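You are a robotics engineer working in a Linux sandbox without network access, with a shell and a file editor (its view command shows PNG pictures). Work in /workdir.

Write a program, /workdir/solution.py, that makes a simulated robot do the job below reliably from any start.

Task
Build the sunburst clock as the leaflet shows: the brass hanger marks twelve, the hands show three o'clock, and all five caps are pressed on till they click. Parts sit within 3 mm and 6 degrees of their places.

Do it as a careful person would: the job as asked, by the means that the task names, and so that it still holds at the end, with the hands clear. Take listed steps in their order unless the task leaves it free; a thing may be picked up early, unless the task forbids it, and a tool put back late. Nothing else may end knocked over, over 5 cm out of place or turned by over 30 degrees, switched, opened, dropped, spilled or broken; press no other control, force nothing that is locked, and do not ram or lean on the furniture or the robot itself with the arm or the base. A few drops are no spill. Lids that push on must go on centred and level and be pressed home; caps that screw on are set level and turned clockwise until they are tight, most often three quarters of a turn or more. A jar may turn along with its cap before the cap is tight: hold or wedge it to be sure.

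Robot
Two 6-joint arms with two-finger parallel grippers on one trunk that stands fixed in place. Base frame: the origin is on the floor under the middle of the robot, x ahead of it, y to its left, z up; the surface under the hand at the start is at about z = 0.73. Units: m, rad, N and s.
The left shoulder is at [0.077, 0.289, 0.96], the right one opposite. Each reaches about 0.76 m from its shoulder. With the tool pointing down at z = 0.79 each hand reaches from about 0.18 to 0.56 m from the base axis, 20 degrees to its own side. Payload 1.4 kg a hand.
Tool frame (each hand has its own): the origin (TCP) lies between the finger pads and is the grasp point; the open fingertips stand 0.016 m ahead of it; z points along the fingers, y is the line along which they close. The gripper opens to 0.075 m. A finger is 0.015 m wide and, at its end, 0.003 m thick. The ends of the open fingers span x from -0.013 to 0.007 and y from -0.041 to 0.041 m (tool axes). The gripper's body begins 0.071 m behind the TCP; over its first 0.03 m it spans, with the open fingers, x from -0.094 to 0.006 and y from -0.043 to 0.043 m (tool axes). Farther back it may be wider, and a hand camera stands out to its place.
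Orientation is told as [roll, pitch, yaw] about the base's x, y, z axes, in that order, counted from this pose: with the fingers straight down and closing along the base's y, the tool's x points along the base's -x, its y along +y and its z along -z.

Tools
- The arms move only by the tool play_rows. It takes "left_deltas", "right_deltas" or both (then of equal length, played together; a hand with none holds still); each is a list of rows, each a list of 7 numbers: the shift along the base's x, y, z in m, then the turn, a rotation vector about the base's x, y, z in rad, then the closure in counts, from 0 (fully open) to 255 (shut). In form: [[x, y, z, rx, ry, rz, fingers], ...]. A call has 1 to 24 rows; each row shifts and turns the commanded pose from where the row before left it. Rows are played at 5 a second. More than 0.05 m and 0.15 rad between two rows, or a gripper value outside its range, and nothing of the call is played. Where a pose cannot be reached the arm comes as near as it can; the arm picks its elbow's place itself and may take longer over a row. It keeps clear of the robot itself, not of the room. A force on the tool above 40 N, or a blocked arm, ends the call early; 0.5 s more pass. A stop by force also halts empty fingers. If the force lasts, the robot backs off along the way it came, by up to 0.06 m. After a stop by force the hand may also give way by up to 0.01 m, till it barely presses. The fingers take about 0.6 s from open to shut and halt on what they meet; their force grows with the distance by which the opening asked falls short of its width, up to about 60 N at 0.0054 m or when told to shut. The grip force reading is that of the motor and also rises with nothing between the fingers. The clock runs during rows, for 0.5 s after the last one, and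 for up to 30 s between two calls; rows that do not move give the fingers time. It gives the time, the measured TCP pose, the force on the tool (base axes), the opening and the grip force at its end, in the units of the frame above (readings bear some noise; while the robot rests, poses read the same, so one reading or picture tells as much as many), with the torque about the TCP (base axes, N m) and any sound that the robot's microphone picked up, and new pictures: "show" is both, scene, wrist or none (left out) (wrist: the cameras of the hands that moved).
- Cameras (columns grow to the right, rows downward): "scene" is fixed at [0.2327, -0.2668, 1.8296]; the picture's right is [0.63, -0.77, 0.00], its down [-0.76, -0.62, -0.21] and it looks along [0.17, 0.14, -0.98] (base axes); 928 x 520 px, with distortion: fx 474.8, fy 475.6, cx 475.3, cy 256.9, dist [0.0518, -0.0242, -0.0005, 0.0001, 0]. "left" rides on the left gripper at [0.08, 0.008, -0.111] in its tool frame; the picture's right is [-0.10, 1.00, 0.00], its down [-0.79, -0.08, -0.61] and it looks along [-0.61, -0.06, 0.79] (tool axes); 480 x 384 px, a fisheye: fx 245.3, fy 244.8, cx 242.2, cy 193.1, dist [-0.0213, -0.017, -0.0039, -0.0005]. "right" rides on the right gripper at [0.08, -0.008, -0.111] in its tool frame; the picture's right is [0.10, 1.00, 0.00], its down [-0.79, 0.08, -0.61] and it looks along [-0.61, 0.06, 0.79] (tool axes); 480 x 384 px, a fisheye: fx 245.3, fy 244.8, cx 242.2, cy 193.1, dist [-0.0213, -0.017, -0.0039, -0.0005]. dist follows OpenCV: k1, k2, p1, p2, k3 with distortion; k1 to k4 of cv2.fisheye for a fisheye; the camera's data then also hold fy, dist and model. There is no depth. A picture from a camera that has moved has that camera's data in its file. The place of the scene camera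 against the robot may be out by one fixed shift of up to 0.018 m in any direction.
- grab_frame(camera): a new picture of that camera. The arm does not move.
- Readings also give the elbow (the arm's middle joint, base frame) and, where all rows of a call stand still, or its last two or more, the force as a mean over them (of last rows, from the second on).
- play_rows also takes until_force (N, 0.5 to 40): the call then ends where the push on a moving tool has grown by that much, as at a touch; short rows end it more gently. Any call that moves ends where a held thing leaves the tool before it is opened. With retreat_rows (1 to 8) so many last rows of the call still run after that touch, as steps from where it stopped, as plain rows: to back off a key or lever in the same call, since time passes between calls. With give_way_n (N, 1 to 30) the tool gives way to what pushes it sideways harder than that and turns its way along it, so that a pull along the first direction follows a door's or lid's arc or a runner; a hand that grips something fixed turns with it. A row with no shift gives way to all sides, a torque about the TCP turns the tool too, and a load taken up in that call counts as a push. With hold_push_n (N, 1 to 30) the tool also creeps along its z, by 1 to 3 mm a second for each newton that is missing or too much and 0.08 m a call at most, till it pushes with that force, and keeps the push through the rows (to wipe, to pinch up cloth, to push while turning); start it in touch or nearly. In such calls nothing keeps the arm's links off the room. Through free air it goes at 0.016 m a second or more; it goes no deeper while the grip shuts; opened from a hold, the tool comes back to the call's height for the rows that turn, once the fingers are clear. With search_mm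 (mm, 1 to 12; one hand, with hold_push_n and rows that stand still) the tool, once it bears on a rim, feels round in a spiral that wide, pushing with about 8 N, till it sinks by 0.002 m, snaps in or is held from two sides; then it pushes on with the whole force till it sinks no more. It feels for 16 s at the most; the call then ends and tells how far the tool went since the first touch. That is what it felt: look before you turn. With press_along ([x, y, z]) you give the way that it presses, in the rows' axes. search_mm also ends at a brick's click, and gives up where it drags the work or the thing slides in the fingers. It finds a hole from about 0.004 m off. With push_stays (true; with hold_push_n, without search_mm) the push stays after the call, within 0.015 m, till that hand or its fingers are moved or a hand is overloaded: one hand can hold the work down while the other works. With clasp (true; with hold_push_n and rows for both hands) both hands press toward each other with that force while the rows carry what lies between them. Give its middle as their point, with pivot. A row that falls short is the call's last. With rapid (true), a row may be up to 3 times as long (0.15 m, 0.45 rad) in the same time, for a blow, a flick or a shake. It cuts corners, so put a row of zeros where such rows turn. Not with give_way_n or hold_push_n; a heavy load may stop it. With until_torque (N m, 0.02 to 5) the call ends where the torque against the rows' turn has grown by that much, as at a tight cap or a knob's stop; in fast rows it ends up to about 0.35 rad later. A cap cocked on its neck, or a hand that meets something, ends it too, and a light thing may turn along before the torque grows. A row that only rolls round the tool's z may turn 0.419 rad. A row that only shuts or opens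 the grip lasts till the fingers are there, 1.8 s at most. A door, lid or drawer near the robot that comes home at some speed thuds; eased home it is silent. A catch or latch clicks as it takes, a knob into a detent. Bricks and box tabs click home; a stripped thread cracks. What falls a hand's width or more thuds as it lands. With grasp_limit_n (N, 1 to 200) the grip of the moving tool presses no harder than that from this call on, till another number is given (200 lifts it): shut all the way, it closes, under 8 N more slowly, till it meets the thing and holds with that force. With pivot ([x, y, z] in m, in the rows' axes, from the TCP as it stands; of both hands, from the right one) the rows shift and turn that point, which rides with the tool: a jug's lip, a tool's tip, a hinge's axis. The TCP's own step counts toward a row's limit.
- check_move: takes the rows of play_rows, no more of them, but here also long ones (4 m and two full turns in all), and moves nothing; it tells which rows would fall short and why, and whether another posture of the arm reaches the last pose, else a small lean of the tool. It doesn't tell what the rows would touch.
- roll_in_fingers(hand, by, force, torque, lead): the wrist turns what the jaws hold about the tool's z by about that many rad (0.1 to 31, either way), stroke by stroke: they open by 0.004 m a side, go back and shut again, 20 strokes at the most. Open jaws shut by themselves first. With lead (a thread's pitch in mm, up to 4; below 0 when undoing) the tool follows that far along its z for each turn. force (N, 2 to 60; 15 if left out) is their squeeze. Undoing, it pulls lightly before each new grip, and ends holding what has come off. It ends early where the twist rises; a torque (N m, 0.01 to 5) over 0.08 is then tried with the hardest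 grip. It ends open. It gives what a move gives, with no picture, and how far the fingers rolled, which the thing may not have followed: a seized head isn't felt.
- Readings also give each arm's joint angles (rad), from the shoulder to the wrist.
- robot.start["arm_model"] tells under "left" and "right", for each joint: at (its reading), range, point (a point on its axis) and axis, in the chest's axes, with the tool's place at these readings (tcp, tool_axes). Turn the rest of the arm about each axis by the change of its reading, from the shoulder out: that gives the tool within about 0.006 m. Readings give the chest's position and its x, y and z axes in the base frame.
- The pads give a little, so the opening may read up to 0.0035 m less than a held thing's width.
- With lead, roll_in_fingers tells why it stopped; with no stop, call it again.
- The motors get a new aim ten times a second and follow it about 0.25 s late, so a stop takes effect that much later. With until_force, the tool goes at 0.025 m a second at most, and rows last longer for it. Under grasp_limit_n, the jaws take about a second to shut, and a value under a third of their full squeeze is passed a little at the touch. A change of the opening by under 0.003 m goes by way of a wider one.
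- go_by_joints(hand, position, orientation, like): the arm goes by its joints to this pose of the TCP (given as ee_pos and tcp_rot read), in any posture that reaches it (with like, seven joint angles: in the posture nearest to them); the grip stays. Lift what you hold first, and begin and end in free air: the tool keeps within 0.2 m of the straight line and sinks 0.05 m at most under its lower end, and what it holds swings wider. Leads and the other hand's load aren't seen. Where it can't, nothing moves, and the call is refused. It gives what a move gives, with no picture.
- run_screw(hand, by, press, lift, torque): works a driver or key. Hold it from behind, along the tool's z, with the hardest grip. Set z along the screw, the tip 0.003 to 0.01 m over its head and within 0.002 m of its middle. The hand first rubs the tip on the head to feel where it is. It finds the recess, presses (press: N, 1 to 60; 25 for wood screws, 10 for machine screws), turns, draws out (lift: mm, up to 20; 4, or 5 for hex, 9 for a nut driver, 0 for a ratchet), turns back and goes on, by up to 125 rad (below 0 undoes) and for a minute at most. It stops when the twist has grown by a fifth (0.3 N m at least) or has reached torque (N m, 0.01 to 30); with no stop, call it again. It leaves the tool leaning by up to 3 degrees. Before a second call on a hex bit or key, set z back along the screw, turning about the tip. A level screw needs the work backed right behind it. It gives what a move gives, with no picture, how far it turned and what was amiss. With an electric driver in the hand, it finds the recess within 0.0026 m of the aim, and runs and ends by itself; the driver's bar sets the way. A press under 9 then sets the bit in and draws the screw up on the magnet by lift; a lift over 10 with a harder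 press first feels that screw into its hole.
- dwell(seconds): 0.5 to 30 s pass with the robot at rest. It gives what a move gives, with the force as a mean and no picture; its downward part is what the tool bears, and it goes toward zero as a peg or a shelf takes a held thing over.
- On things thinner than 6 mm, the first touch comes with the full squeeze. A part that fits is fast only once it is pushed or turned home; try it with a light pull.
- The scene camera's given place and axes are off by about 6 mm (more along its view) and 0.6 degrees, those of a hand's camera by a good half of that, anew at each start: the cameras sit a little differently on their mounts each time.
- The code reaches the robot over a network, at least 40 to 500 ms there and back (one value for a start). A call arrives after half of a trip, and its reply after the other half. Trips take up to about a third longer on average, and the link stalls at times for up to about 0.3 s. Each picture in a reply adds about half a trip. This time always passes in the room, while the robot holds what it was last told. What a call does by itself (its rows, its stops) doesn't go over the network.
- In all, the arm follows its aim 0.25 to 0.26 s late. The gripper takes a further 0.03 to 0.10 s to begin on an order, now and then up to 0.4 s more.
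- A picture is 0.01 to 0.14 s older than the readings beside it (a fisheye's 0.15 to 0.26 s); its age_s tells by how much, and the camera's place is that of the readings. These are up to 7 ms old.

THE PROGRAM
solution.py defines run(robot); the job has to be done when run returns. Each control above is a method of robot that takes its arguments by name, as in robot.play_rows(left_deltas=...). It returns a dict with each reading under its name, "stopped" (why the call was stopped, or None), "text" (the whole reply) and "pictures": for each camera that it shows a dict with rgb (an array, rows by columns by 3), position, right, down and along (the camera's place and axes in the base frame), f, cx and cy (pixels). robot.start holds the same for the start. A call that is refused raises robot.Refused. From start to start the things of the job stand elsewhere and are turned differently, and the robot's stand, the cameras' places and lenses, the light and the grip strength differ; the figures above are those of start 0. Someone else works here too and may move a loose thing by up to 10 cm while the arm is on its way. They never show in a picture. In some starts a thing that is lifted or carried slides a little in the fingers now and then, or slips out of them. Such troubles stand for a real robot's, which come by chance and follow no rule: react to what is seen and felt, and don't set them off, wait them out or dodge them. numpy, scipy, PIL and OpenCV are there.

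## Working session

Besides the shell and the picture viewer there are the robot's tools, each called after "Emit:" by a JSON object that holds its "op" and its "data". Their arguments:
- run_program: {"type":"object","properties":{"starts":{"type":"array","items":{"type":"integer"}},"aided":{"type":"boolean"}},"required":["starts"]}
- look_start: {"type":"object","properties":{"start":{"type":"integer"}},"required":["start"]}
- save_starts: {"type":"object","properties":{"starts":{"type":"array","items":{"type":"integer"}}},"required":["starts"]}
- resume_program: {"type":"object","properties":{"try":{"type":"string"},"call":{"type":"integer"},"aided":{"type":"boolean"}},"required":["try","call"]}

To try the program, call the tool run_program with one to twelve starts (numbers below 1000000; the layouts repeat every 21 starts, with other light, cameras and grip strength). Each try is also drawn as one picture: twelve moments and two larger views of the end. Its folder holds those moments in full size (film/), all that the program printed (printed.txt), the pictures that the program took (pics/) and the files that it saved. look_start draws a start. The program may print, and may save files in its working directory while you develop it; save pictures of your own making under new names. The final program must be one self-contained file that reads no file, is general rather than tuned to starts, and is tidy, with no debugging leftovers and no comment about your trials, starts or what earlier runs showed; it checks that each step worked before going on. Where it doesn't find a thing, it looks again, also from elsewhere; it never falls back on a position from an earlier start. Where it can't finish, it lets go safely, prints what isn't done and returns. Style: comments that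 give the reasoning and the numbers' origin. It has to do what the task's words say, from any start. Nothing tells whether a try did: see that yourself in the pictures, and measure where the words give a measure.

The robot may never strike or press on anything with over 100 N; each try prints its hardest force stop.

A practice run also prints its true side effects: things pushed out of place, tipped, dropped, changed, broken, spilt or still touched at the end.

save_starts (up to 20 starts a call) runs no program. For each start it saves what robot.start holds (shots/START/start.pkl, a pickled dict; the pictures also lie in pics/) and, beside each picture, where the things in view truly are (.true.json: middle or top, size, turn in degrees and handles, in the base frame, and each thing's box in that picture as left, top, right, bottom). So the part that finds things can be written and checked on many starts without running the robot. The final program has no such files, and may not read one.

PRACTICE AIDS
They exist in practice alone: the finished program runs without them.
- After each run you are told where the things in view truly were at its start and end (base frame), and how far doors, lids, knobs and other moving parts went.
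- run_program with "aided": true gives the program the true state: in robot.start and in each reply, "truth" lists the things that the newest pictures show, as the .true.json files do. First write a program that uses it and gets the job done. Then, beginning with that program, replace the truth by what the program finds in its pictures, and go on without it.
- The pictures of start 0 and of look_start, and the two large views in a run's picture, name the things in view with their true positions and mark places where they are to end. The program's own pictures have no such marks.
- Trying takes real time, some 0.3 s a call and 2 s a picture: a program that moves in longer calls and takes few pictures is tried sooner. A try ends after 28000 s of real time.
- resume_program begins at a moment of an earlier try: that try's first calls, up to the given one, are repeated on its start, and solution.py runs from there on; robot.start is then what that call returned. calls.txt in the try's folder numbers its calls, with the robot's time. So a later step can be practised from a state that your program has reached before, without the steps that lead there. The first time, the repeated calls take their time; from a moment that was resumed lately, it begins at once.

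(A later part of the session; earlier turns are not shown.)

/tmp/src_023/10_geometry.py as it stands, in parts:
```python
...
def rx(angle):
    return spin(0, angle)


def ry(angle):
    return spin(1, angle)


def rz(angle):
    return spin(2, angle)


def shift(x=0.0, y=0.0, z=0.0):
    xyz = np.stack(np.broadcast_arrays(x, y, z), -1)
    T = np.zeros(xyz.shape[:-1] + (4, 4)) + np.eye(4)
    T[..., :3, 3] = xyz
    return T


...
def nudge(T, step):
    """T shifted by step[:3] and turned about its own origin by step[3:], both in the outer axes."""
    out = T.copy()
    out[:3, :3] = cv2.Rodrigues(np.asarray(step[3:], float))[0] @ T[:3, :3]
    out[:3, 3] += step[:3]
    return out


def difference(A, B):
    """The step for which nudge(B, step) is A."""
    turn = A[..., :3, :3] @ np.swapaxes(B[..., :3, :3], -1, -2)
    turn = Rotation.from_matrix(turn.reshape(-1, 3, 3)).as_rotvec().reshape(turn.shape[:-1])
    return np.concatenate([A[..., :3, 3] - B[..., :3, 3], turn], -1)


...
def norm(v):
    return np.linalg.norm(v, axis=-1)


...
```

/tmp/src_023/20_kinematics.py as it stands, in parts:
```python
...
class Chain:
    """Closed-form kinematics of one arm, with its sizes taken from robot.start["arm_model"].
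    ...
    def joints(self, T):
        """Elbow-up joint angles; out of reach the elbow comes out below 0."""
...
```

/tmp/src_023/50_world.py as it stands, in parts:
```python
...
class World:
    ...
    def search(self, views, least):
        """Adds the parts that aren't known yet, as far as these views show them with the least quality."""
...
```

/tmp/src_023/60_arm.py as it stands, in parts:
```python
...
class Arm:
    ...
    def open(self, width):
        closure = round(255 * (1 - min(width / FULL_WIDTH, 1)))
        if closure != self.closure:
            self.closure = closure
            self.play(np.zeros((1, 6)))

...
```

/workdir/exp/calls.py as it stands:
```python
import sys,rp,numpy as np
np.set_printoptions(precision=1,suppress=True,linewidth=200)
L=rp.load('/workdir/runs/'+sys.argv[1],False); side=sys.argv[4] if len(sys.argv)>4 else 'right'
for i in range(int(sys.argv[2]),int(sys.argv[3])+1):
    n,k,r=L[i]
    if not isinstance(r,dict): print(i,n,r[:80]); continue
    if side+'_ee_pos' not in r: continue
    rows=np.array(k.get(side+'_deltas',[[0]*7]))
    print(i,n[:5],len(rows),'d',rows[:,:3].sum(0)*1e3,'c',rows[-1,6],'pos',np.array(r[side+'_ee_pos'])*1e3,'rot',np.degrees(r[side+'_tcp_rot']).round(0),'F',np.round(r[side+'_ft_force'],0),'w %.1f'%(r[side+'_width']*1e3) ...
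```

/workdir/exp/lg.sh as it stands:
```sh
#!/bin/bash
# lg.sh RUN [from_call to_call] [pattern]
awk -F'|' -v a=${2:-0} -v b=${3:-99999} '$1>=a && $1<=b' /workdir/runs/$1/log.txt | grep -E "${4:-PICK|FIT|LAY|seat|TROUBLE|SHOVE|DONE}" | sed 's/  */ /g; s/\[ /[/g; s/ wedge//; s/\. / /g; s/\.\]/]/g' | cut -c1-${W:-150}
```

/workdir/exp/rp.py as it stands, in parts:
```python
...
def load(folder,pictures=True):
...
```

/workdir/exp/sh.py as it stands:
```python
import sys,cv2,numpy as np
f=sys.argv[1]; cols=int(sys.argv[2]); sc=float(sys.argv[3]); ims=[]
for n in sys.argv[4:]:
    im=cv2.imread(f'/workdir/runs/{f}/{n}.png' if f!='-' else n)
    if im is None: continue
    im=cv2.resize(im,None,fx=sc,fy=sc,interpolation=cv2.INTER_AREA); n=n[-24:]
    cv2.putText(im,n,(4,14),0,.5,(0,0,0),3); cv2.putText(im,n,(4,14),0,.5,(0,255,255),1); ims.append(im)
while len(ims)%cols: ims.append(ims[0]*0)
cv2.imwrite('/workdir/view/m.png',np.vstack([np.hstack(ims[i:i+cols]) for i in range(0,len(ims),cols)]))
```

View /workdir/view/m.png

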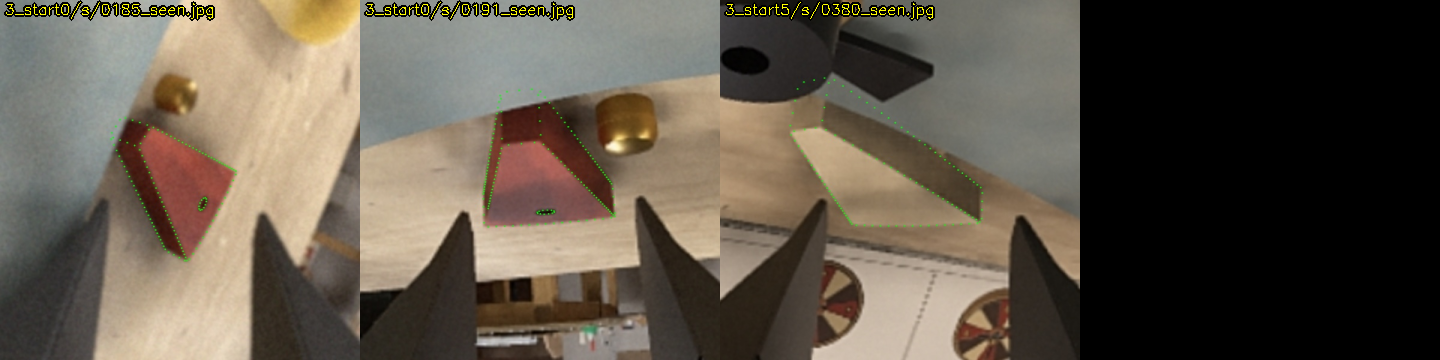

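```bash
cd /workdir/exp; cat > fp.py <<'E'
import glob,re,rp,numpy as np,os
from scipy.spatial.transform import Rotation as Ro
out=[]
for f in sorted(glob.glob('/workdir/runs/02[0-9]_start*/log.txt')+glob.glob('/workdir/runs/019_start*/log.txt')):
    d=os.path.dirname(f); lines=open(f).read().split('\n'); L=None
    idx=[i for i,l in enumerate(lines) if re.search(' (PICK|SHOVE) ',l)]+[len(lines)]
    for a,b in zip(idx,idx[1:]):
        m=re.search(r'PICK (padauk|maple|walnut) wedge \[(.*?)\] (\w+) .*lean (\S+) turn (\S+) z (\S+) w (\S+)',lines[a])
        if not m or float(m[4])<25: continue
        seg=lines[a+1:b]; g=[l for l in seg if 'gripped' in l]
        if not g: continue
        if L is None: L=rp.load(d,False)
        c=int(g[0].split('|')[0]); side=m[3]; p=np.array([float(x) for x in m[2].split()])/1e3
        tr=None
        for k in range(c,0,-1):
            r=L[k][2]
            if isinstance(r,dict) and r.get('truth'):
                t=[t for t in r['truth'] if m[1] in t['name'] and np.linalg.norm(np.array(t.get('middle',t.get('top')))[:2]-p[:2])<0.03]
                if t: tr=t[0]; break
        if tr is None: continue
        R=Ro.from_euler('xyz',L[c][2][side+'_tcp_rot']).as_matrix(); fwd=np.degrees(np.arctan2(R[1,0],R[0,0]))
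        turn=tr.get('turn',tr.get('turn_deg')); turn=turn[-1] if np.ndim(turn) else turn
        rel=(turn-fwd+180)%360-180
        res=[l for l in seg if re.search('TROUBLE|LAY|FIT',l)]; bad=[l for l in seg if 'TROUBLE' in l]
        out.append((abs(rel)>90,float(m[4]),'%s %d rel %.0f lean %.0f turn %s z %s w %s -> %s %s'%(d[-11:].strip('/s'),c,rel,float(m[4]),m[5],m[6],m[7],re.sub(r'\s+',' ',g[0].split('gripped')[1]),'BAD' if bad else '')))
print(tr)
for o in sorted(out): print(o[2])
E
python3 fp.py
```

```text
Traceback (most recent call last):
  File "/workdir/exp/fp.py", line 18, in <module>
    t=[t for t in r['truth'] if m[1] in t['name'] and np.linalg.norm(np.array(t.get('middle',t.get('top')))[:2]-p[:2])<0.03]
                                                                     ~~~~~~~~~~~~~~~~~~~~~~~~~~~~~~~~~~~~~~^^^^
IndexError: too many indices for array: array is 0-dimensional, but 1 were indexed
```

```bash
cd /workdir/exp; python3 -c "
import rp
L=rp.load('/workdir/runs/023_start0',False)
print([t for t in L[191][2]['truth'] if 'padauk' in t['name']][:2])"
```

```text
[{'name': 'padauk clock wedge', 'centre': [0.671, 0.142, 0.737], 'size': [0.083, 0.051, 0.014], 'yaw': -14.0, 'tilt': 0, 'foot_top_z': [0.73, 0.744]}, {'name': 'padauk clock wedge', 'centre': [0.463, -0.249, 0.768], 'size': [0.083, 0.051, 0.014], 'yaw': -90.0, 'tilt': 0, 'foot_top_z': [0.761, 0.775]}]
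```

```bash
cd /workdir/exp; sed -i "s/t.get('middle',t.get('top'))/t['centre']/; s/turn=tr.get('turn',tr.get('turn_deg'))/turn=tr['yaw']/; /^print(tr)/d" fp.py; python3 fp.py
```

```text
022_start17 448 rel -1 lean 28 turn 0.0 z 8.0 w 40.0 ->  0.0 [-0.2 0.8 0.7] BAD
022_start17 458 rel -3 lean 28 turn 0.0 z 1.5 w 43.0 ->  43.9 [-1.1 -1.5 -0.5] 
022_start20 501 rel 4 lean 28 turn 0.0 z 1.5 w 49.0 ->  48.8 [-0.9 0.1 0.8] 
022_start4 324 rel -5 lean 28 turn 0.0 z 8.0 w 40.0 ->  0.0 [1.3 0.9 0.7] BAD
022_start5 1061 rel -2 lean 28 turn 0.0 z 1.5 w 43.0 ->  46.0 [-2.4 -2.7 0.1] 
022_start5 763 rel -2 lean 28 turn 0.0 z 1.5 w 43.0 ->  45.6 [-1.9 -2.3 0. ] 
023_start10 183 rel -3 lean 28 turn 0.0 z 5.0 w 43.0 ->  41.7 [ 1.1 0.7 -0.1] 
023_start10 326 rel -1 lean 28 turn 0.0 z 1.5 w 43.0 ->  43.7 [ 0.5 -0.6 -0.1] 
023_start18 122 rel -0 lean 28 turn 0.0 z 5.0 w 43.0 ->  42.0 [0.4 0. 0.6] 
023_start6 609 rel 2 lean 28 turn 0.0 z 1.5 w 43.0 ->  43.7 [0.4 0.6 1.1] 
022_start20 437 rel 2 lean 34 turn 0.0 z 1.5 w 43.0 ->  44.9 [-0.6 0.2 0.4] 
023_start19 315 rel 19 lean 34 turn 0.0 z 1.5 w 43.0 ->  0.0 [-4.1 4. -4.5] BAD
023_start20 464 rel 1 lean 34 turn 0.0 z 1.5 w 43.0 ->  46.6 [-3.6 1.9 -0.1] 
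022_start14 280 rel 6 lean 40 turn 0.0 z 1.5 w 43.0 ->  45.0 [-2.4 0.4 0.4] 
022_start20 476 rel 7 lean 40 turn 0.0 z 1.5 w 43.0 ->  46.2 [-2.5 -0.3 -0.2] 
022_start4 143 rel -16 lean 40 turn -10.0 z 6.0 w 33.06 ->  0.0 [-2.5 0.6 -2.4] BAD
022_start4 167 rel -9 lean 40 turn -10.0 z 1.5 w 45.4 ->  43.5 [-0.9 0.3 -0.2] 
022_start4 337 rel 10 lean 40 turn 10.0 z 1.5 w 48.62 ->  49.3 [-1.6 0.4 0.4] BAD
022_start5 927 rel -1 lean 40 turn 0.0 z 1.5 w 43.0 ->  45.2 [-0.2 -1.3 0.6] 
023_start5 410 rel -0 lean 40 turn 10.0 z 1.5 w 45.4 ->  44.8 [-4.1 1.1 0.8] 
022_start0 404 rel 3 lean 45 turn 10.0 z 1.5 w 33.58 ->  30.2 [-3.8 2.3 1.5] BAD
022_start11 131 rel 4 lean 45 turn 0.0 z 1.5 w 43.0 ->  43.3 [-1.4 -1.8 1.3] 
022_start17 519 rel -2 lean 45 turn 10.0 z 1.5 w 45.4 ->  44.2 [-2.4 -1.3 0.7] 
022_start7 225 rel 22 lean 45 turn 20.0 z 1.5 w 49.83 ->  40.5 [-0. 1.6 0.5] 
023_start0 195 rel 3 lean 45 turn 0.0 z 1.5 w 43.0 ->  34.6 [1.2 0.6 1.9] BAD
023_start10 162 rel -5 lean 45 turn -20.0 z 1.5 w 49.83 ->  42.5 [-0.9 0.1 0.9] 
023_start16 306 rel 3 lean 45 turn 0.0 z 1.5 w 43.0 ->  44.6 [-0. -0.3 3.8] 
023_start18 146 rel -0 lean 45 turn 0.0 z 1.5 w 43.0 ->  46.9 [-2.7 1.1 0.6] 
023_start5 385 rel 20 lean 45 turn 20.0 z 1.5 w 49.83 ->  0.0 [-0.3 0.6 1.3] BAD
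023_start6 154 rel -18 lean 45 turn -20.0 z 6.0 w 48.81 ->  0.0 [ 0.7 -0.1 -1.2] BAD
023_start6 249 rel 2 lean 45 turn -10.0 z 1.5 w 45.4 ->  42.6 [0.6 0.6 1.1] 
022_start13 554 rel 174 lean 26 turn -10.0 z 1.5 w 39.23 ->  45.5 [10.9 2.6 7.2] BAD
022_start13 617 rel 167 lean 26 turn -20.0 z 1.5 w 51.38 ->  48.5 [ 0.8 -1.3 7.1] 
022_start17 508 rel 179 lean 26 turn 0.0 z 8.0 w 43.0 ->  0.0 [ 0.8 -0.1 -0.8] BAD
022_start17 306 rel -180 lean 28 turn 0.0 z 1.5 w 43.0 ->  44.2 [0.2 0. 0.4] 
022_start20 121 rel -170 lean 28 turn 0.0 z 5.0 w 43.0 ->  40.7 [-0.7 0.4 0.3] 
023_start9 124 rel -170 lean 28 turn 10.0 z 1.5 w 48.62 ->  44.1 [-4.4 5. -2.9] 
022_start13 875 rel -179 lean 34 turn 0.0 z 1.5 w 43.0 ->  43.0 [-1.5 0.5 -0.1] 
022_start2 501 rel 174 lean 34 turn -10.0 z 1.5 w 45.4 ->  43.9 [-2.4 -1.7 0.6] 
022_start9 126 rel -170 lean 34 turn 0.0 z 5.0 w 43.0 ->  41.0 [-0.5 0.6 0.1] 
023_start13 333 rel -179 lean 34 turn 0.0 z 1.5 w 43.0 ->  42.5 [-2.2 0.5 -1. ] 
023_start18 309 rel -177 lean 34 turn 10.0 z 1.5 w 45.4 ->  44.6 [-1.7 1.4 -0.2] 
022_start14 129 rel -177 lean 40 turn 0.0 z 5.0 w 43.0 ->  42.1 [0.4 1.3 0.1] 
022_start17 405 rel 179 lean 40 turn 0.0 z 1.5 w 43.0 ->  44.9 [-0.3 1.4 4.8] 
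022_start4 102 rel 179 lean 40 turn 0.0 z 1.5 w 43.0 ->  42.2 [-3.9 2.2 0.7] 
022_start5 334 rel -177 lean 40 turn 0.0 z 1.5 w 49.0 ->  49.0 [ 0.9 0.3 -0. ] 
023_start18 488 rel -179 lean 40 turn 10.0 z 1.5 w 45.4 ->  45.4 [ 0.6 0.5 -1.8] 
022_start11 185 rel -174 lean 45 turn 10.0 z 6.0 w 44.19 ->  39.8 [-2.2 -0.9 -2.4] 
022_start11 423 rel 170 lean 45 turn -10.0 z 1.5 w 48.62 ->  49.0 [0.5 0.1 0. ] 
022_start11 737 rel -175 lean 45 turn 0.0 z 1.5 w 49.0 ->  49.2 [-1.4 -0.3 6.4] 
022_start15 166 rel 175 lean 45 turn -10.0 z 1.5 w 45.4 ->  39.8 [-1.6 0.1 -1.2] 
022_start15 644 rel -169 lean 45 turn 20.0 z 1.5 w 49.7 ->  49.3 [-0.5 2.3 0.6] 
022_start2 146 rel 163 lean 45 turn -20.0 z 6.0 w 49.06 ->  48.6 [ 1.9 0.4 -0.4] 
022_start2 313 rel -172 lean 45 turn 20.0 z 1.5 w 49.83 ->  41.8 [-3.9 2. -0.6] 
022_start4 609 rel 172 lean 45 turn -10.0 z 6.0 w 48.36 ->  49.3 [ 3.9 -2.5 4.7] 
022_start5 457 rel 174 lean 45 turn -10.0 z 1.5 w 45.4 ->  42.2 [-3.4 1.3 -0.1] 
023_start15 236 rel 173 lean 45 turn -10.0 z 1.5 w 45.4 ->  39.8 [-4.1 0.3 -0.8] 
023_start15 562 rel -175 lean 45 turn 10.0 z 1.5 w 48.62 ->  48.3 [-2.7 2.1 1.2] 
023_start16 371 rel -178 lean 45 turn 0.0 z 1.5 w 49.0 ->  49.2 [-3.4 1.8 0.2] 
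023_start16 448 rel 162 lean 45 turn -20.0 z 1.5 w 49.7 ->  49.6 [-1.3 -0.6 1.5] 
023_start5 303 rel -177 lean 45 turn 0.0 z 1.5 w 43.0 ->  42.6 [-1.3 0.9 0.6] 
022_start15 323 rel -177 lean 46 turn 20.0 z 1.48 w 49.83 ->  35.4 [-9.5 -0.1 -5. ] BAD
```

```bash
cd /workdir/exp; python3 calls.py 023_start12 215 246 | cut -c1-150; python3 - <<'E'
import rp
L=rp.load('/workdir/runs/023_start12',False)
for i in (219,220,243): print(i,L[i][0],L[i][2]['text'][:700].replace('\n',' | '))
E
```

```text
215 play_ 24 d [-26.5  14.5 -14.6] c 85.0 pos [ 649.9 -593.1  815.9] rot [ -0. -48. -47.] F [-12.   5.   1.] w 50.4  
216 play_ 5 d [  1.3   6.6 -36.2] c 85.0 pos [ 650.7 -591.4  785.2] rot [  3. -47. -52.] F [-2.  2.  3.] w 50.4  
217 play_ 1 d [0. 0. 0.] c 57.0 pos [ 649.  -590.5  782. ] rot [  2. -47. -51.] F [-10.   4.   2.] w 58.5  
219 play_ 5 d [ 6.7 -6.4 -1.5] c 57.0 pos [ 675.5 -603.   818.1] rot [  8. -52. -55.] F [-19.  10.   6.] w 58.4  
220 play_ 9 d [1.1 2.4 0. ] c 57.0 pos [ 674.5 -600.2  808.9] rot [  7. -52. -54.] F [ 6. -2. -1.] w 58.5  
221 play_ 8 d [ 0.2  0.1 -6.2] c 57.0 pos [ 674.6 -600.2  806.8] rot [  7. -52. -55.] F [ 5. -2. -1.] w 58.5  
222 play_ 7 d [0.8 1.  7.6] c 57.0 pos [ 670.  -596.7  798.9] rot [  6. -52. -54.] F [12. -6. -3.] w 58.5  
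223 play_ 7 d [ -3.6  -2.8 -11. ] c 57.0 pos [ 673.  -601.3  809.6] rot [  7. -52. -55.] F [ 2. -1.  0.] w 58.5  
224 play_ 7 d [1.4 1.1 9. ] c 57.0 pos [ 668.3 -598.7  795.8] rot [  5. -52. -53.] F [ 3. -2. -3.] w 58.5  
225 play_ 7 d [ -2.9  -0.3 -12.4] c 57.0 pos [ 672.1 -601.   808.4] rot [  7. -52. -54.] F [-14.   6.   1.] w 58.5  
226 go_by 1 d [0. 0. 0.] c 0 pos [ 668.4 -598.7  794. ] rot [  5. -51. -53.] F [13. -5. -2.] w 58.5  
227 play_ 1 d [0. 0. 0.] c 22.0 pos [ 668.7 -599.2  795.9] rot [  6. -51. -54.] F [ 3. -1. -1.] w 68.5  
228 play_ 6 d [-3.7  2.2 30.8] c 22.0 pos [ 657.4 -594.8  812. ] rot [  3. -48. -52.] F [-30.  12.  -3.] w 68.5  
230 play_ 24 d [-16.8 -32.9 -10.1] c 22.0 pos [ 647.3 -624.8  809.9] rot [-52.   1.  58.] F [12. -4. -1.] w 68.4  
231 play_ 5 d [  0.3   5.2 -44.8] c 22.0 pos [ 659.1 -630.1  807.9] rot [-56.   3.  59.] F [-6.  3.  7.] w 68.3  
232 play_ 2 d [ 7.2 -3.6 23.6] c 22.0 pos [ 658.3 -633.   812.7] rot [-63.   5.  57.] F [ 7. -3.  2.] w 68.3  
233 play_ 2 d [0. 0. 0.] c 255.0 pos [ 649.7 -626.7  789.9] rot [-58.   5.  57.] F [-2.  1.  2.] w 0.0  
235 play_ 24 d [-11.1  20.7 -20.9] c 255.0 pos [ 639.7 -609.4  770.2] rot [ -1. -46. -39.] F [ 4. -2.  0.] w 0.0  
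236 play_ 3 d [ 0.   0.2 -9.3] c 255.0 pos [ 638.6 -608.1  766.7] rot [ -1. -45. -39.] F [-11.   5.   5.] w 0.0  
237 play_ 1 d [0. 0. 0.] c 40.0 pos [ 649.6 -598.   770.1] rot [  1. -46. -39.] F [-6.  4.  3.] w 62.9  
239 play_ 12 d [-132.1  112.   110.1] c 40.0 pos [ 507.1 -493.3  857.7] rot [ 24. -17. -78.] F [ 7. -3. -0.] w 63.1  
241 play_ 23 d [36.5 95.5 15.4] c 40.0 pos [ 539.6 -398.4  868.5] rot [-26. -20.  36.] F [ 6. -1.  0.] w 63.1  
243 play_ 15 d [ 132.  -156.5 -126. ] c 40.0 pos [ 711.8 -552.2  834.5] rot [  2. -55. -28.] F [-12.   6.  11.] w 63.1  
245 play_ 10 d [-168.3   60.7  112.3] c 40.0 pos [ 503.4 -489.9  853.7] rot [ 18. -21. -65.] F [ 8. -3.  0.] w 63.1  
219 play_rows clock: 450.0 | left_ee_pos: [0.2947, 0.4587, 0.9302] | left_tcp_rot: [0.049, -0.007, 0.59] | left_ft_force: [-0.3, 0.4, -0.4] | left_torque: [0.02, -0.04, -0.01] | left_width: 0.0541 | left_grasp_force: 0.1 | left_joint angles: [-0.569, 0.22, 0.0, 1.778, 1.136, 1.62, 0.019] | left_elbow: [0.125, 0.342, 1.218] | right_ee_pos: [0.6755, -0.603, 0.8181] | right_tcp_rot: [0.131, -0.915, -0.965] | right_ft_force: [-19.3, 9.5, 6.2] | right_torque: [-0.06, 0.13, 0.05] | right_width: 0.0584 | right_grasp_force: 0.0 | right_joint angles: [-0.403, 1.342, 0.0, 0.546, 0.372, 1.883, 0.349] | right_elbow: [0.315, -0.4089, 1.0199] | right joints allow a turn about the tool's z of: [1.571, -0.349] | chest position: [-0.0001, 0.0001, 0.96] | ches
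220 play_rows clock: 453.1 | left_ee_pos: [0.2949, 0.4587, 0.9302] | left_tcp_rot: [0.047, -0.007, 0.588] | left_ft_force: [-0.2, -0.6, -0.4] | left_torque: [0.02, -0.02, 0.01] | left_width: 0.0541 | left_grasp_force: 0.0 | left_joint angles: [-0.569, 0.22, 0.0, 1.778, 1.136, 1.62, 0.019] | left_elbow: [0.125, 0.342, 1.218] | right_ee_pos: [0.6745, -0.6002, 0.8089] | right_tcp_rot: [0.119, -0.911, -0.951] | right_ft_force: [5.7, -2.2, -1.0] | right_torque: [-0.04, -0.02, 0.01] | right_width: 0.0585 | right_grasp_force: 0.0 | right_joint angles: [-0.4, 1.339, 0.0, 0.586, 0.34, 1.885, 0.344] | right_elbow: [0.3149, -0.4079, 1.0211] | right joints allow a turn about the tool's z of: [1.745, -2.443] | chest position: [0.0, 0.0, 0.96] | chest axes
243 play_rows clock: 513.8 | left_ee_pos: [0.2949, 0.4587, 0.9302] | left_tcp_rot: [0.047, -0.007, 0.588] | left_ft_force: [0.9, 0.4, 0.2] | left_torque: [-0.01, -0.01, -0.02] | left_width: 0.0541 | left_grasp_force: 0.1 | left_joint angles: [-0.569, 0.22, 0.0, 1.778, 1.136, 1.62, 0.019] | left_elbow: [0.125, 0.342, 1.218] | right_ee_pos: [0.7118, -0.5522, 0.8345] | right_tcp_rot: [0.042, -0.962, -0.494] | right_ft_force: [-11.6, 5.8, 10.9] | right_torque: [0.38, 0.23, 0.19] | right_width: 0.0631 | right_grasp_force: 0.7 | right_joint angles: [-0.356, 1.318, 0.0, 0.567, 0.297, 1.642, 0.079] | right_elbow: [0.318, -0.3959, 1.0259] | right joints allow a turn about the tool's z of: [1.92, -2.094] | chest position: [-0.0003, 0.0002, 0.96] | ches
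```

```bash
cd /workdir/exp; cat > cmd.py <<'E'
import sys,rp,numpy as np
sys.path.insert(0,'/workdir'); import solution as S
np.set_printoptions(precision=2,suppress=True,linewidth=200)
def track(run,side='right'):
    L=rp.load('/workdir/runs/'+run,False); ch=S.Chain(L[0][2],side); cmd=None; last=None
    for i,(n,k,r) in enumerate(L):
        if not isinstance(r,dict) or side+'_ee_pos' not in r: continue
        ro,p,y=r[side+'_tcp_rot']; T=S.shift(*r[side+'_ee_pos'])@S.rz(y)@S.ry(p)@S.rx(ro)@S.DOWN
        if n=='go_by_joints' and k['hand']==side: cmd=last
        elif side+'_deltas' in k and cmd is not None:
            for row in k[side+'_deltas']: cmd=S.nudge(cmd,np.array(row[:6]))
            yield i,ch.joints(cmd),ch.joints(T),S.difference(T,cmd)[:3]*1e3,r
        if r.get('stopped') or 'out of reach' in r['text']: cmd=None
        last=T
if __name__=='__main__':
    for i,c,q,d,r in track(sys.argv[1],sys.argv[4] if len(sys.argv)>4 else 'right'):
        if int(sys.argv[2])<=i<=int(sys.argv[3]): print(i,'cmd',c,'is',q,d.round(0),'t %.1f'%r['clock'])
E
python3 cmd.py 023_start12 204 250
```

```text
204 cmd [-0.38  1.28  0.68  0.16  0.07 -1.53] is [-0.39  1.28  0.69  0.17  0.07 -1.53] [-1. -0. -1.] t 417.9
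205 cmd [-0.38  1.33  0.67  0.13  0.07 -1.53] is [-0.38  1.31  0.66  0.13  0.07 -1.53] [ 4. -3. 18.] t 419.3
206 cmd [-0.38  1.3   0.67  0.12  0.07 -1.53] is [-0.39  1.31  0.66  0.13  0.07 -1.53] [ 1. -1.  2.] t 420.4
207 cmd [-0.38  1.3   0.67  0.12  0.07 -1.53] is [-0.39  1.31  0.65  0.13  0.07 -1.53] [ 2. -1.  3.] t 425.4
209 cmd [-0.4   1.27  0.78  0.07  0.05 -1.54] is [-0.39  1.3   0.76  0.08  0.06 -1.54] [ -1.   2. -15.] t 428.4
210 cmd [-0.39  1.28  0.77  0.07  0.06 -1.53] is [-0.39  1.29  0.76  0.08  0.06 -1.54] [-0.  1. -6.] t 430.6
211 cmd [-0.37  1.2   0.98 -0.08  0.07 -1.52] is [-0.38  1.22  0.96 -0.08  0.07 -1.54] [ 2. -3. -3.] t 433.7
212 cmd [-0.39  1.15  0.95 -0.02  0.06 -1.54] is [-0.39  1.17  0.95 -0.01  0.06 -1.54] [ -2.   3. -16.] t 435.8
213 cmd [-0.39  1.15  0.95 -0.02  0.06 -1.54] is [-0.39  1.17  0.95 -0.01  0.06 -1.54] [ -1.   3. -15.] t 437.2
215 cmd [-0.41  1.25  0.46  0.66  0.32  0.31] is [-0.4   1.24  0.46  0.65  0.31  0.3 ] [4. 3. 6.] t 443.9
216 cmd [-0.4   1.3   0.49  0.58  0.32  0.36] is [-0.4   1.29  0.48  0.59  0.32  0.35] [ 3. -2. 11.] t 445.8
217 cmd [-0.4   1.3   0.49  0.58  0.32  0.36] is [-0.4   1.29  0.49  0.59  0.32  0.35] [ 2. -1.  8.] t 446.8
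219 cmd [-0.41  1.4   0.3   0.69  0.31  0.37] is [-0.4   1.34  0.31  0.61  0.31  0.35] [21. -7. 46.] t 450.0
220 cmd [-0.41  1.4   0.3   0.69  0.3   0.36] is [-0.4   1.34  0.34  0.58  0.32  0.34] [19. -7. 36.] t 453.1
221 cmd [-0.41  1.41  0.3   0.68  0.31  0.37] is [-0.4   1.34  0.35  0.57  0.32  0.35] [19. -7. 41.] t 455.6
222 cmd [-0.4   1.36  0.38  0.63  0.32  0.36] is [-0.4   1.32  0.41  0.54  0.32  0.34] [14. -4. 25.] t 457.8
223 cmd [-0.41  1.41  0.3   0.68  0.31  0.37] is [-0.4   1.32  0.37  0.56  0.31  0.35] [20. -6. 47.] t 460.1
224 cmd [-0.4   1.36  0.39  0.62  0.32  0.36] is [-0.4   1.33  0.41  0.55  0.32  0.34] [14. -4. 24.] t 462.3
225 cmd [-0.41  1.42  0.3   0.68  0.3   0.37] is [-0.4   1.33  0.36  0.58  0.32  0.35] [21. -6. 49.] t 464.6
227 cmd [-0.4   1.33  0.36  0.58  0.32  0.35] is [-0.4   1.35  0.37  0.58  0.32  0.35] [ -3.   2. -12.] t 466.9
228 cmd [-0.4   1.29  0.31  0.69  0.31  0.34] is [-0.4   1.3   0.37  0.68  0.31  0.34] [-11.   4. -27.] t 468.9
230 cmd [-0.43  1.15  0.74  0.41  0.06 -1.48] is [-0.41  1.15  0.87  0.23  0.13 -1.49] [ -4.   7. -19.] t 477.1
231 cmd [-0.43  1.23  0.75  0.33  0.06 -1.53] is [-0.41  1.19  0.85  0.12  0.13 -1.54] [ 7. -4. 24.] t 478.9
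232 cmd [-0.41  1.19  0.85  0.12  0.13 -1.54] is [-0.4   1.2   0.93 -0.07  0.2  -1.56] [-1. -3.  5.] t 480.2
233 cmd [-0.41  1.19  0.85  0.12  0.13 -1.54] is [-0.39  1.21  0.94 -0.02  0.2  -1.55] [ -9.   3. -18.] t 485.2
235 cmd [-0.46  1.28  0.5   0.55  0.15  0.17] is [-0.46  1.3   0.52  0.54  0.17  0.16] [ -8.   0. -17.] t 491.9
236 cmd [-0.46  1.3   0.5   0.53  0.15  0.18] is [-0.46  1.3   0.53  0.54  0.17  0.16] [ -9.   1. -11.] t 493.4
237 cmd [-0.46  1.3   0.5   0.53  0.15  0.18] is [-0.44  1.3   0.51  0.53  0.15  0.17] [ 2. 11. -8.] t 494.9
239 cmd [-0.49  0.53  1.37  0.67 -0.03  0.85] is [-0.49  0.58  1.39  0.66 -0.06  0.81] [ -9.   4. -30.] t 499.4
241 cmd [-0.13  0.53  1.32  0.7   0.05 -0.7 ] is [-0.11  0.56  1.41  0.62  0.11 -0.69] [-13.   3. -35.] t 507.8
243 cmd [-0.38  1.4   0.31  0.62  0.09  0.08] is [-0.36  1.32  0.32  0.54  0.07  0.08] [27.  6. 57.] t 513.8
245 cmd [-0.47  0.54  1.33  0.7  -0.03  0.65] is [-0.47  0.6   1.36  0.7  -0.04  0.61] [-13.   8. -36.] t 517.4
247 cmd [-0.18  0.51  1.33  0.72  0.05 -0.78] is [-0.16  0.54  1.42  0.64  0.12 -0.76] [-13.   4. -34.] t 526.9
249 cmd [-0.41  1.19  0.64  0.44 -0.03  1.18] is [-0.42  1.2   0.7   0.43 -0.08  1.14] [-14.   7. -25.] t 535.7
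250 cmd [-0.45  1.37  0.5   0.34 -0.05  1.5 ] is [-0.46  1.35  0.55  0.26 -0.13  1.47] [ 1.  2. 12.] t 538.1
```

```bash
cd /workdir/exp; cat > gb.py <<'E'
import glob,os,numpy as np,rp,cmd as C
import importlib.util
spec=importlib.util.spec_from_file_location('cc','/workdir/exp/cmd.py'); C=importlib.util.module_from_spec(spec); spec.loader.exec_module(C)
S=C.S
for d in sorted(glob.glob('/workdir/runs/02[23]_start*')):
    run=os.path.basename(d); L=rp.load(d,False); T=list(C.track(run))
    gb=[i for i,(n,k,r) in enumerate(L) if n=='go_by_joints' and k['hand']=='right' and isinstance(r,dict)]+[len(L)]
    for a,b in zip(gb,gb[1:]):
        mv=(np.array(L[a][2]['right_ee_pos'])-L[a][1]['position'])*1e3
        e=np.array([t[3] for t in T if a<t[0]<b and len(L[t[0]][1]['right_deltas'])>9 and t[2][2]>0.9][:8])
        if len(e)>=3 and (np.linalg.norm(mv)>6 or abs(np.median(e,0)[2])>12): print(run,a,'moved',mv.round(0),'then',np.median(e,0).round(0),len(e),L[a][2]['stopped'] or '')
E
mv cmd.py trk.py; sed -i 's/,cmd as C//; s/exp\/cmd.py/exp\/trk.py/' gb.py; python3 gb.py; python3 -c "
import rp
L=rp.load('/workdir/runs/023_start12',False)
t=L[226][2]['text']; print(t[:150],'...',t[-400:])"
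```

```text
023_start12 226 moved [ -4.   2. -14.] then [-11.   4. -33.] 8 
clock: 465.6
left_ee_pos: [0.2949, 0.4587, 0.9302]
left_tcp_rot: [0.047, -0.007, 0.588]
left_ft_force: [-0.3, 0.0, -0.6]
left_torque: [0.04, 0.03, 0.0 ... 1.218]
right_ee_pos: [0.6684, -0.5987, 0.794]
right_tcp_rot: [0.093, -0.885, -0.932]
right_ft_force: [13.2, -5.4, -2.3]
right_torque: [0.03, 0.08, -0.01]
right_width: 0.0585
right_grasp_force: 0.1
right_joint angles: [-0.401, 1.349, 0.0, 0.604, 0.344, 1.887, 0.344]
right_elbow: [0.3159, -0.4081, 1.018]
chest position: [0.0, 0.0, 0.96]
chest axes: [[1.0, 0.0, 0.0], [0.0, 1.0, 0.0], [0.0, 0.0, 1.0]]
```

```bash
cd /workdir; W=150 exp/lg.sh 023_start19 303 320 "PICK|seen|miss|gripped|load|TROU|look"; (cd exp; python3 calls.py 023_start19 309 316 | cut -c1-130; python3 - <<'E'
import rp
L=rp.load('/workdir/runs/023_start19',False)
for i in (310,311,312,319,320):
    print(i,[(t['centre'],t['yaw'],t['tilt'],t['foot_top_z']) for t in L[i][2].get('truth') or [] if 'maple' in t['name'] and t['centre'][1]<-0.5])
E
); ls runs/023_start19/s | awk -F_ '$1>=303 && $1<=322'
```

```text
308|518 PICK maple [464.4 -599.3 743.2] right cost 5.63 risk 1.63 lean 34.0 turn 0.0 z 1.5 w 43.0 50.0
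311|524 look 0.42 296 [1.9 0.7 0.4 -0.1 -0.4 0 ]
311|524 seen maple 0.7 [1.8 0.2 0 -0.4 -0.3 1.4]
311|524 miss [-0.3 -0.6 -5.6]
312|526 miss [-2.4 2.1 -1.9]
313|528 miss [-2.9 2.2 -1.9]
315|533 gripped 0.0 [-4.1 4 -4.5]
315|533 TROUBLE the fingers missed the maple
319|537 look 0.43 406 [0 -1 2 -0.2 -0.1 0 ]
319|537 PICK maple [466.2 -599.4 743.2] right cost 6.42 risk 2.42 lean 28.0 turn 10.0 z 1.5 w 45.4 52.4
309 play_ 24 d [  69.5 -462.8  -66.1] c 82.0 pos [ 474.2 -617.7  781.5] rot [ 31. -40. -10.] F [ 1. -1.  2.] w 50.6  
310 play_ 1 d [0. 0. 0.] c 85.0 pos [ 474.1 -617.7  781.4] rot [ 31. -40. -10.] F [-0. -0.  2.] w 50.6  
312 play_ 6 d [  2.1  -5.8 -18.2] c 85.0 pos [ 476.1 -620.6  766.5] rot [ 30. -41.  -9.] F [-5.  8.  4.] w 50.6  
313 play_ 5 d [-0.3 -0.1 -6.2] c 85.0 pos [ 476.3 -620.8  766.5] rot [ 31. -41. -10.] F [-6.  8.  5.] w 50.4  
314 play_ 1 d [ 3.   0.4 18.5] c 85.0 pos [ 476.3 -621.1  767.8] rot [ 31. -41. -10.] F [-1.  1.  0.] w 50.6  
315 play_ 2 d [0. 0. 0.] c 255.0 pos [ 477.5 -622.5  769.2] rot [ 31. -41.  -9.] F [-4.  7.  1.] w 0.0  
316 go_by 1 d [0. 0. 0.] c 0 pos [ 477.7 -622.7  769.6] rot [ 31. -41.  -9.] F [-1.  2.  0.] w 0.0  
310 [([0.464, -0.604, 0.742], 10.0, 21, [0.722, 0.761])]
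311 [([0.464, -0.604, 0.742], 10.0, 21, [0.722, 0.761])]
312 [([0.464, -0.604, 0.742], 10.0, 21, [0.722, 0.761])]
319 [([0.527, -0.598, 0.745], 0.0, 90, [0.709, 0.78])]
320 [([0.527, -0.598, 0.745], 0.0, 90, [0.709, 0.78])]
0311_seen.jpg
0322_seen.jpg
```

```bash
cd /workdir; python3 exp/sh.py - 2 0.6 runs/023_start19/s/0311_seen.jpg runs/023_start19/s/0322_seen.jpg; cd exp; cat > tl.py <<'E'
import glob,re,rp,numpy as np,os
from scipy.spatial.transform import Rotation as Ro
out=[]
for f in sorted(glob.glob('/workdir/runs/02[0-9]_start*/log.txt')+glob.glob('/workdir/runs/01[5-9]_start*/log.txt')):
    d=os.path.dirname(f); lines=open(f).read().split('\n'); L=None
    idx=[i for i,l in enumerate(lines) if re.search(' (PICK|SHOVE) ',l)]+[len(lines)]
    for a,b in zip(idx,idx[1:]):
        m=re.search(r'PICK (padauk|maple|walnut) wedge \[(.*?)\] (\w+) .*lean (\S+) turn (\S+) z (\S+) w (\S+) (\S+)',lines[a])
        if not m: continue
        seg=lines[a+1:b]; g=[l for l in seg if 'gripped' in l]
        if not g: continue
        if L is None: L=rp.load(d,False)
        c=int(g[0].split('|')[0]); side=m[3]; p=np.array([float(x) for x in m[2].split()])/1e3
        tr=None
        for k in range(c,c-12,-1):
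            r=L[k][2]
            if isinstance(r,dict) and r.get('truth'):
                t=[t for t in r['truth'] if m[1] in t['name'] and np.linalg.norm(np.array(t['centre'])[:2]-p[:2])<0.03]
                if t: tr=t[0]; break
        if tr is None or tr['tilt']<6: continue
        R=Ro.from_euler('xyz',L[c][2][side+'_tcp_rot']).as_matrix(); fwd=np.degrees(np.arctan2(R[1,0],R[0,0]))
        rel=(tr['yaw']-fwd+180)%360-180; bad=[l for l in seg if 'TROUBLE' in l]
        out.append((tr['tilt'],'%s %d tilt %d rel %.0f lean %.0f turn %s z %s w %s %s -> %s %s'%(d[-11:].strip('/s'),c,tr['tilt'],rel,float(m[4]),m[5],m[6],m[7],m[8],re.sub(r'\s+',' ',g[0].split('gripped')[1]),'BAD' if bad else '')))
for o in sorted(out): print(o[1])
E
python3 tl.py
```

```text
022_start11 737 tilt 7 rel -175 lean 45 turn 0.0 z 1.5 w 49.0 63.0 ->  49.2 [-1.4 -0.3 6.4] 
022_start13 111 tilt 7 rel 179 lean 0 turn 0.0 z 5.0 w 43.0 57.0 ->  42.8 [0.7 0.6 0.8] 
022_start5 196 tilt 7 rel 10 lean 15 turn 10.0 z 1.5 w 48.1 62.1 ->  47.9 [ 2. -1.1 6.9] 
023_start19 145 tilt 7 rel 4 lean 7 turn 0.0 z 1.5 w 34.0 48.0 ->  31.7 [ 1.4 -0.9 -1.4] 
022_start11 279 tilt 8 rel 2 lean 0 turn 0.0 z 1.5 w 46.0 60.0 ->  45.1 [-3. 1.2 0. ] 
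022_start15 644 tilt 8 rel -169 lean 45 turn 20.0 z 1.5 w 49.7 63.7 ->  49.3 [-0.5 2.3 0.6] 
022_start17 104 tilt 8 rel -0 lean 7 turn 0.0 z 5.0 w 43.0 57.0 ->  42.2 [-0.5 -0.2 -0.4] BAD
022_start17 405 tilt 8 rel 179 lean 40 turn 0.0 z 1.5 w 43.0 57.0 ->  44.9 [-0.3 1.4 4.8] 
022_start2 254 tilt 8 rel -179 lean 7 turn 0.0 z 1.5 w 46.0 60.0 ->  46.7 [ 3.7 -1. 1. ] 
022_start4 58 tilt 8 rel -2 lean 7 turn 0.0 z 5.0 w 43.0 57.0 ->  44.2 [ 1.1 -0.5 0.9] 
023_start15 562 tilt 8 rel -175 lean 45 turn 10.0 z 1.5 w 48.62 62.62 ->  48.3 [-2.7 2.1 1.2] 
023_start16 306 tilt 8 rel 3 lean 45 turn 0.0 z 1.5 w 43.0 57.0 ->  44.6 [-0. -0.3 3.8] 
023_start18 146 tilt 8 rel -0 lean 45 turn 0.0 z 1.5 w 43.0 57.0 ->  46.9 [-2.7 1.1 0.6] 
023_start6 501 tilt 8 rel -178 lean 0 turn 0.0 z 8.0 w 43.0 57.0 ->  42.2 [0.4 0.3 0.3] 
022_start14 402 tilt 9 rel -1 lean 0 turn 0.0 z 8.0 w 43.0 57.0 ->  42.1 [-0.6 1.2 0.7] 
022_start15 351 tilt 9 rel 176 lean 0 turn 0.0 z 8.0 w 43.0 57.0 ->  42.8 [ 0.7 -0.3 0. ] 
022_start4 102 tilt 9 rel 179 lean 40 turn 0.0 z 1.5 w 43.0 57.0 ->  42.2 [-3.9 2.2 0.7] 
022_start7 478 tilt 9 rel -179 lean 0 turn 0.0 z 8.0 w 43.0 57.0 ->  41.9 [-0.3 0.6 -0.6] 
022_start11 89 tilt 10 rel -176 lean 7 turn 0.0 z 5.0 w 43.0 57.0 ->  43.8 [0.6 0.4 1.5] 
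022_start2 54 tilt 10 rel -180 lean 0 turn 0.0 z 5.0 w 43.0 57.0 ->  43.9 [ 1.2 -0.9 1.2] 
022_start5 598 tilt 10 rel -179 lean 0 turn 0.0 z 1.5 w 46.0 60.0 ->  45.6 [0.5 0.3 1.5] 
023_start10 95 tilt 10 rel 179 lean 15 turn 0.0 z 5.0 w 43.0 57.0 ->  44.1 [ 0.3 0.4 -0.1] 
023_start5 533 tilt 10 rel -177 lean 0 turn 0.0 z 1.5 w 46.0 60.0 ->  46.0 [ 3.1 -0.4 0.7] 
022_start11 222 tilt 11 rel 2 lean 15 turn 0.0 z 5.0 w 43.0 57.0 ->  43.3 [ 1.5 -0.6 1.9] 
022_start20 121 tilt 12 rel -170 lean 28 turn 0.0 z 5.0 w 43.0 57.0 ->  40.7 [-0.7 0.4 0.3] 
022_start9 365 tilt 12 rel 5 lean 15 turn 0.0 z 8.0 w 40.0 54.0 ->  41.8 [ 0.7 -0.7 -0.5] BAD
023_start20 130 tilt 12 rel -170 lean 22 turn 0.0 z 1.5 w 43.0 57.0 ->  43.3 [ 0. 0.4 -1.6] 
022_start7 511 tilt 13 rel -179 lean 7 turn 0.0 z 8.0 w 43.0 57.0 ->  42.1 [-0.3 -0.1 0.2] 
022_start13 228 tilt 14 rel -2 lean 7 turn 0.0 z 8.0 w 43.0 57.0 ->  41.5 [0.1 0.4 0.4] 
022_start2 394 tilt 14 rel -172 lean 22 turn 0.0 z 1.5 w 37.0 51.0 ->  39.1 [-0.4 0.3 1. ] 
023_start13 212 tilt 14 rel -3 lean 11 turn 0.0 z 6.7 w 43.0 57.0 ->  41.5 [ 0.3 -0.3 0.3] 
023_start19 436 tilt 14 rel 2 lean 10 turn -10.0 z 1.41 w 45.66 59.66 ->  43.0 [2.6 0.7 7. ] 
023_start9 124 tilt 14 rel -170 lean 28 turn 10.0 z 1.5 w 48.62 62.62 ->  44.1 [-4.4 5. -2.9] 
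022_start4 519 tilt 15 rel 163 lean 15 turn -10.0 z 1.5 w 48.62 62.62 ->  49.0 [-0.3 2.2 -1.2] 
023_start13 127 tilt 15 rel -179 lean 4 turn 0.0 z 5.0 w 43.0 57.0 ->  44.0 [1.5 0.1 1. ] 
022_start17 150 tilt 16 rel 4 lean 24 turn 0.0 z 1.45 w 37.0 51.0 ->  38.9 [-1.3 1. 1.5] 
022_start9 126 tilt 16 rel -170 lean 34 turn 0.0 z 5.0 w 43.0 57.0 ->  41.0 [-0.5 0.6 0.1] 
023_start20 175 tilt 16 rel -176 lean 0 turn 0.0 z 8.0 w 43.0 57.0 ->  42.5 [-0.1 0.7 -1.2] 
022_start20 200 tilt 17 rel 8 lean 7 turn 0.0 z 8.0 w 43.0 57.0 ->  42.2 [ 0.2 -0.6 0.3] 
022_start7 225 tilt 18 rel 22 lean 45 turn 20.0 z 1.5 w 49.83 63.83 ->  40.5 [-0. 1.6 0.5] 
022_start11 242 tilt 19 rel -174 lean 7 turn 0.0 z 8.0 w 43.0 57.0 ->  42.4 [ 0.8 -0.4 0.9] 
022_start14 182 tilt 21 rel -177 lean 7 turn 0.0 z 8.0 w 43.0 57.0 ->  41.1 [-0.9 0.8 0.2] 
022_start2 189 tilt 21 rel 5 lean 7 turn 0.0 z 8.0 w 43.0 57.0 ->  42.4 [ 0.2 0.3 -0.9] 
023_start19 315 tilt 21 rel 19 lean 34 turn 0.0 z 1.5 w 43.0 50.0 ->  0.0 [-4.1 4. -4.5] BAD
022_start9 305 tilt 24 rel -2 lean 7 turn 0.0 z 8.0 w 43.0 57.0 ->  41.0 [ 0.4 -0.4 1.1] 
023_start16 622 tilt 27 rel 180 lean 0 turn 0.0 z 8.0 w 43.0 57.0 ->  42.2 [-0.4 0.2 -0.5] 
022_start0 326 tilt 38 rel 176 lean 7 turn 0.0 z 5.0 w 43.0 57.0 ->  43.6 [0.3 0.4 0.8] 
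022_start13 554 tilt 40 rel 174 lean 26 turn -10.0 z 1.5 w 39.23 53.23 ->  45.5 [10.9 2.6 7.2] BAD
022_start13 617 tilt 40 rel 167 lean 26 turn -20.0 z 1.5 w 51.38 65.38 ->  48.5 [ 0.8 -1.3 7.1] 
```

View /workdir/view/m.png

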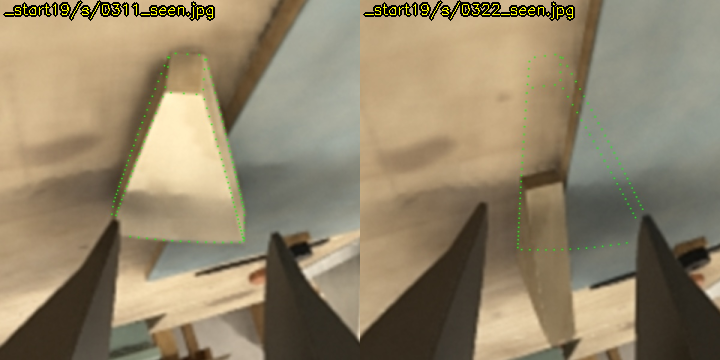

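```bash
cd /workdir; grep -h TROUBLE runs/023_start*/log.txt | sed 's/^[0-9|]* TROUBLE //; s/row [0-9]*/row/; s/ by [0-9.]* m//' | cut -c1-90 | sort | uniq -c | sort -rn; W=130 exp/lg.sh 023_start18 0 9999 "PICK|TROUBLE|FIT|LAY|SHOVE" | grep -B1 TROUBLE | head -30; cd exp; python3 - <<'E'
import rp,re
L=rp.load('/workdir/runs/023_start18',False)
for i,(n,k,r) in enumerate(L):
    if isinstance(r,dict) and 'out of reach' in r['text']: print(i,[l for l in r['text'].split('\n') if 'reach' in l][0][:230],r['right_joint angles'],r['right_ee_pos'])
E
```

```text
     12 the padauk wedge is out of reach
      7 the right arm stopped: stopped in row (right hand): the held thing left the tool; the comm
      7 the maple wedge is out of reach
      5 the right arm stopped: stopped in row (right hand): the force on the tool passed its limit
      5 the right arm stopped: out of reach
      3 the fingers missed the maple wedge
      2 the left arm stopped: stopped in row (left hand): the held thing left the tool; the comman
      2 the fingers didn't get down beside the cap
      1 the fingers missed the padauk wedge
      1 the fingers missed the cap
      1 the fingers didn't get down beside the padauk wedge
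      1 the fingers didn't get down beside the maple wedge
82|144 FIT padauk at 9 0.34
83|148 TROUBLE the right arm stopped: stopped in row 17 (right hand): the held thing left the tool; the commanded pose is now the 
--
216|365 PICK maple [230.4 -430.3 736.2] right cost 0.93 risk 0.63 direct fine lean 0.0 turn 0.0 z 8.0 w 43.0 57.0
218|374 TROUBLE the right arm stopped: out of reach
--
251|422 PICK maple [230.4 -430.3 736.2] right cost 1.87 risk 1.44 direct fine lean 11.0 turn 0.0 z 8.0 w 43.0 57.0
253|429 TROUBLE the right arm stopped: out of reach
257|433 PICK maple [230.4 -430.3 736.2] right cost 2.44 risk 2.09 direct fine lean 11.0 turn 0.0 z 6.7 w 43.0 57.0
258|434 TROUBLE the right arm stopped: out of reach
262|437 PICK maple [230.4 -430.3 736.2] right cost 2.84 risk 2.15 direct fine lean 11.0 turn 0.0 z 8.0 w 43.0 57.0
263|442 TROUBLE the right arm stopped: out of reach
267|446 PICK maple [230.4 -430.3 736.2] right cost 3.56 risk 3.15 direct fine lean 7.0 turn 0.0 z 8.0 w 43.0 57.0
268|450 TROUBLE the right arm stopped: out of reach
218 right hand out of reach, approached as far as the arm can: row 12 (row 12: the arm would meet the robot's body; short by 0.022 m and 0.0 rad) [-0.906, 0.061, 0.0, 2.489, 0.503, 1.508, 0.644] [0.2176, -0.4413, 0.8131]
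253 right hand out of reach, approached as far as the arm can: row 6 (row 6: the arm would meet the robot's body; short by 0.003 m and 0.052 rad) [-0.777, 0.051, 0.0, 2.672, 0.182, 1.641, 0.716] [0.224, -0.4367, 0.7814]
258 right hand out of reach, approached as far as the arm can: row 2 (row 2: the arm would meet the robot's body; short by 0.01 m and 0.087 rad) [-0.794, -0.047, 0.0, 2.588, 0.393, 1.618, 0.702] [0.2236, -0.4372, 0.8123]
263 right hand out of reach, approached as far as the arm can: row 22 (row 22: the arm would meet the robot's body; short by 0.002 m and 0.087 rad) [-0.545, -0.077, 0.0, 2.681, 0.372, 1.669, -0.85] [0.1948, -0.4388, 0.8059]
268 right hand out of reach, approached as far as the arm can: row 16 (row 16: the arm would meet the robot's body; short by 0.003 m and 0.087 rad) [-0.74, 0.0, 0.0, 2.625, 0.342, 1.614, 0.216] [0.2037, -0.4283, 0.796]
```

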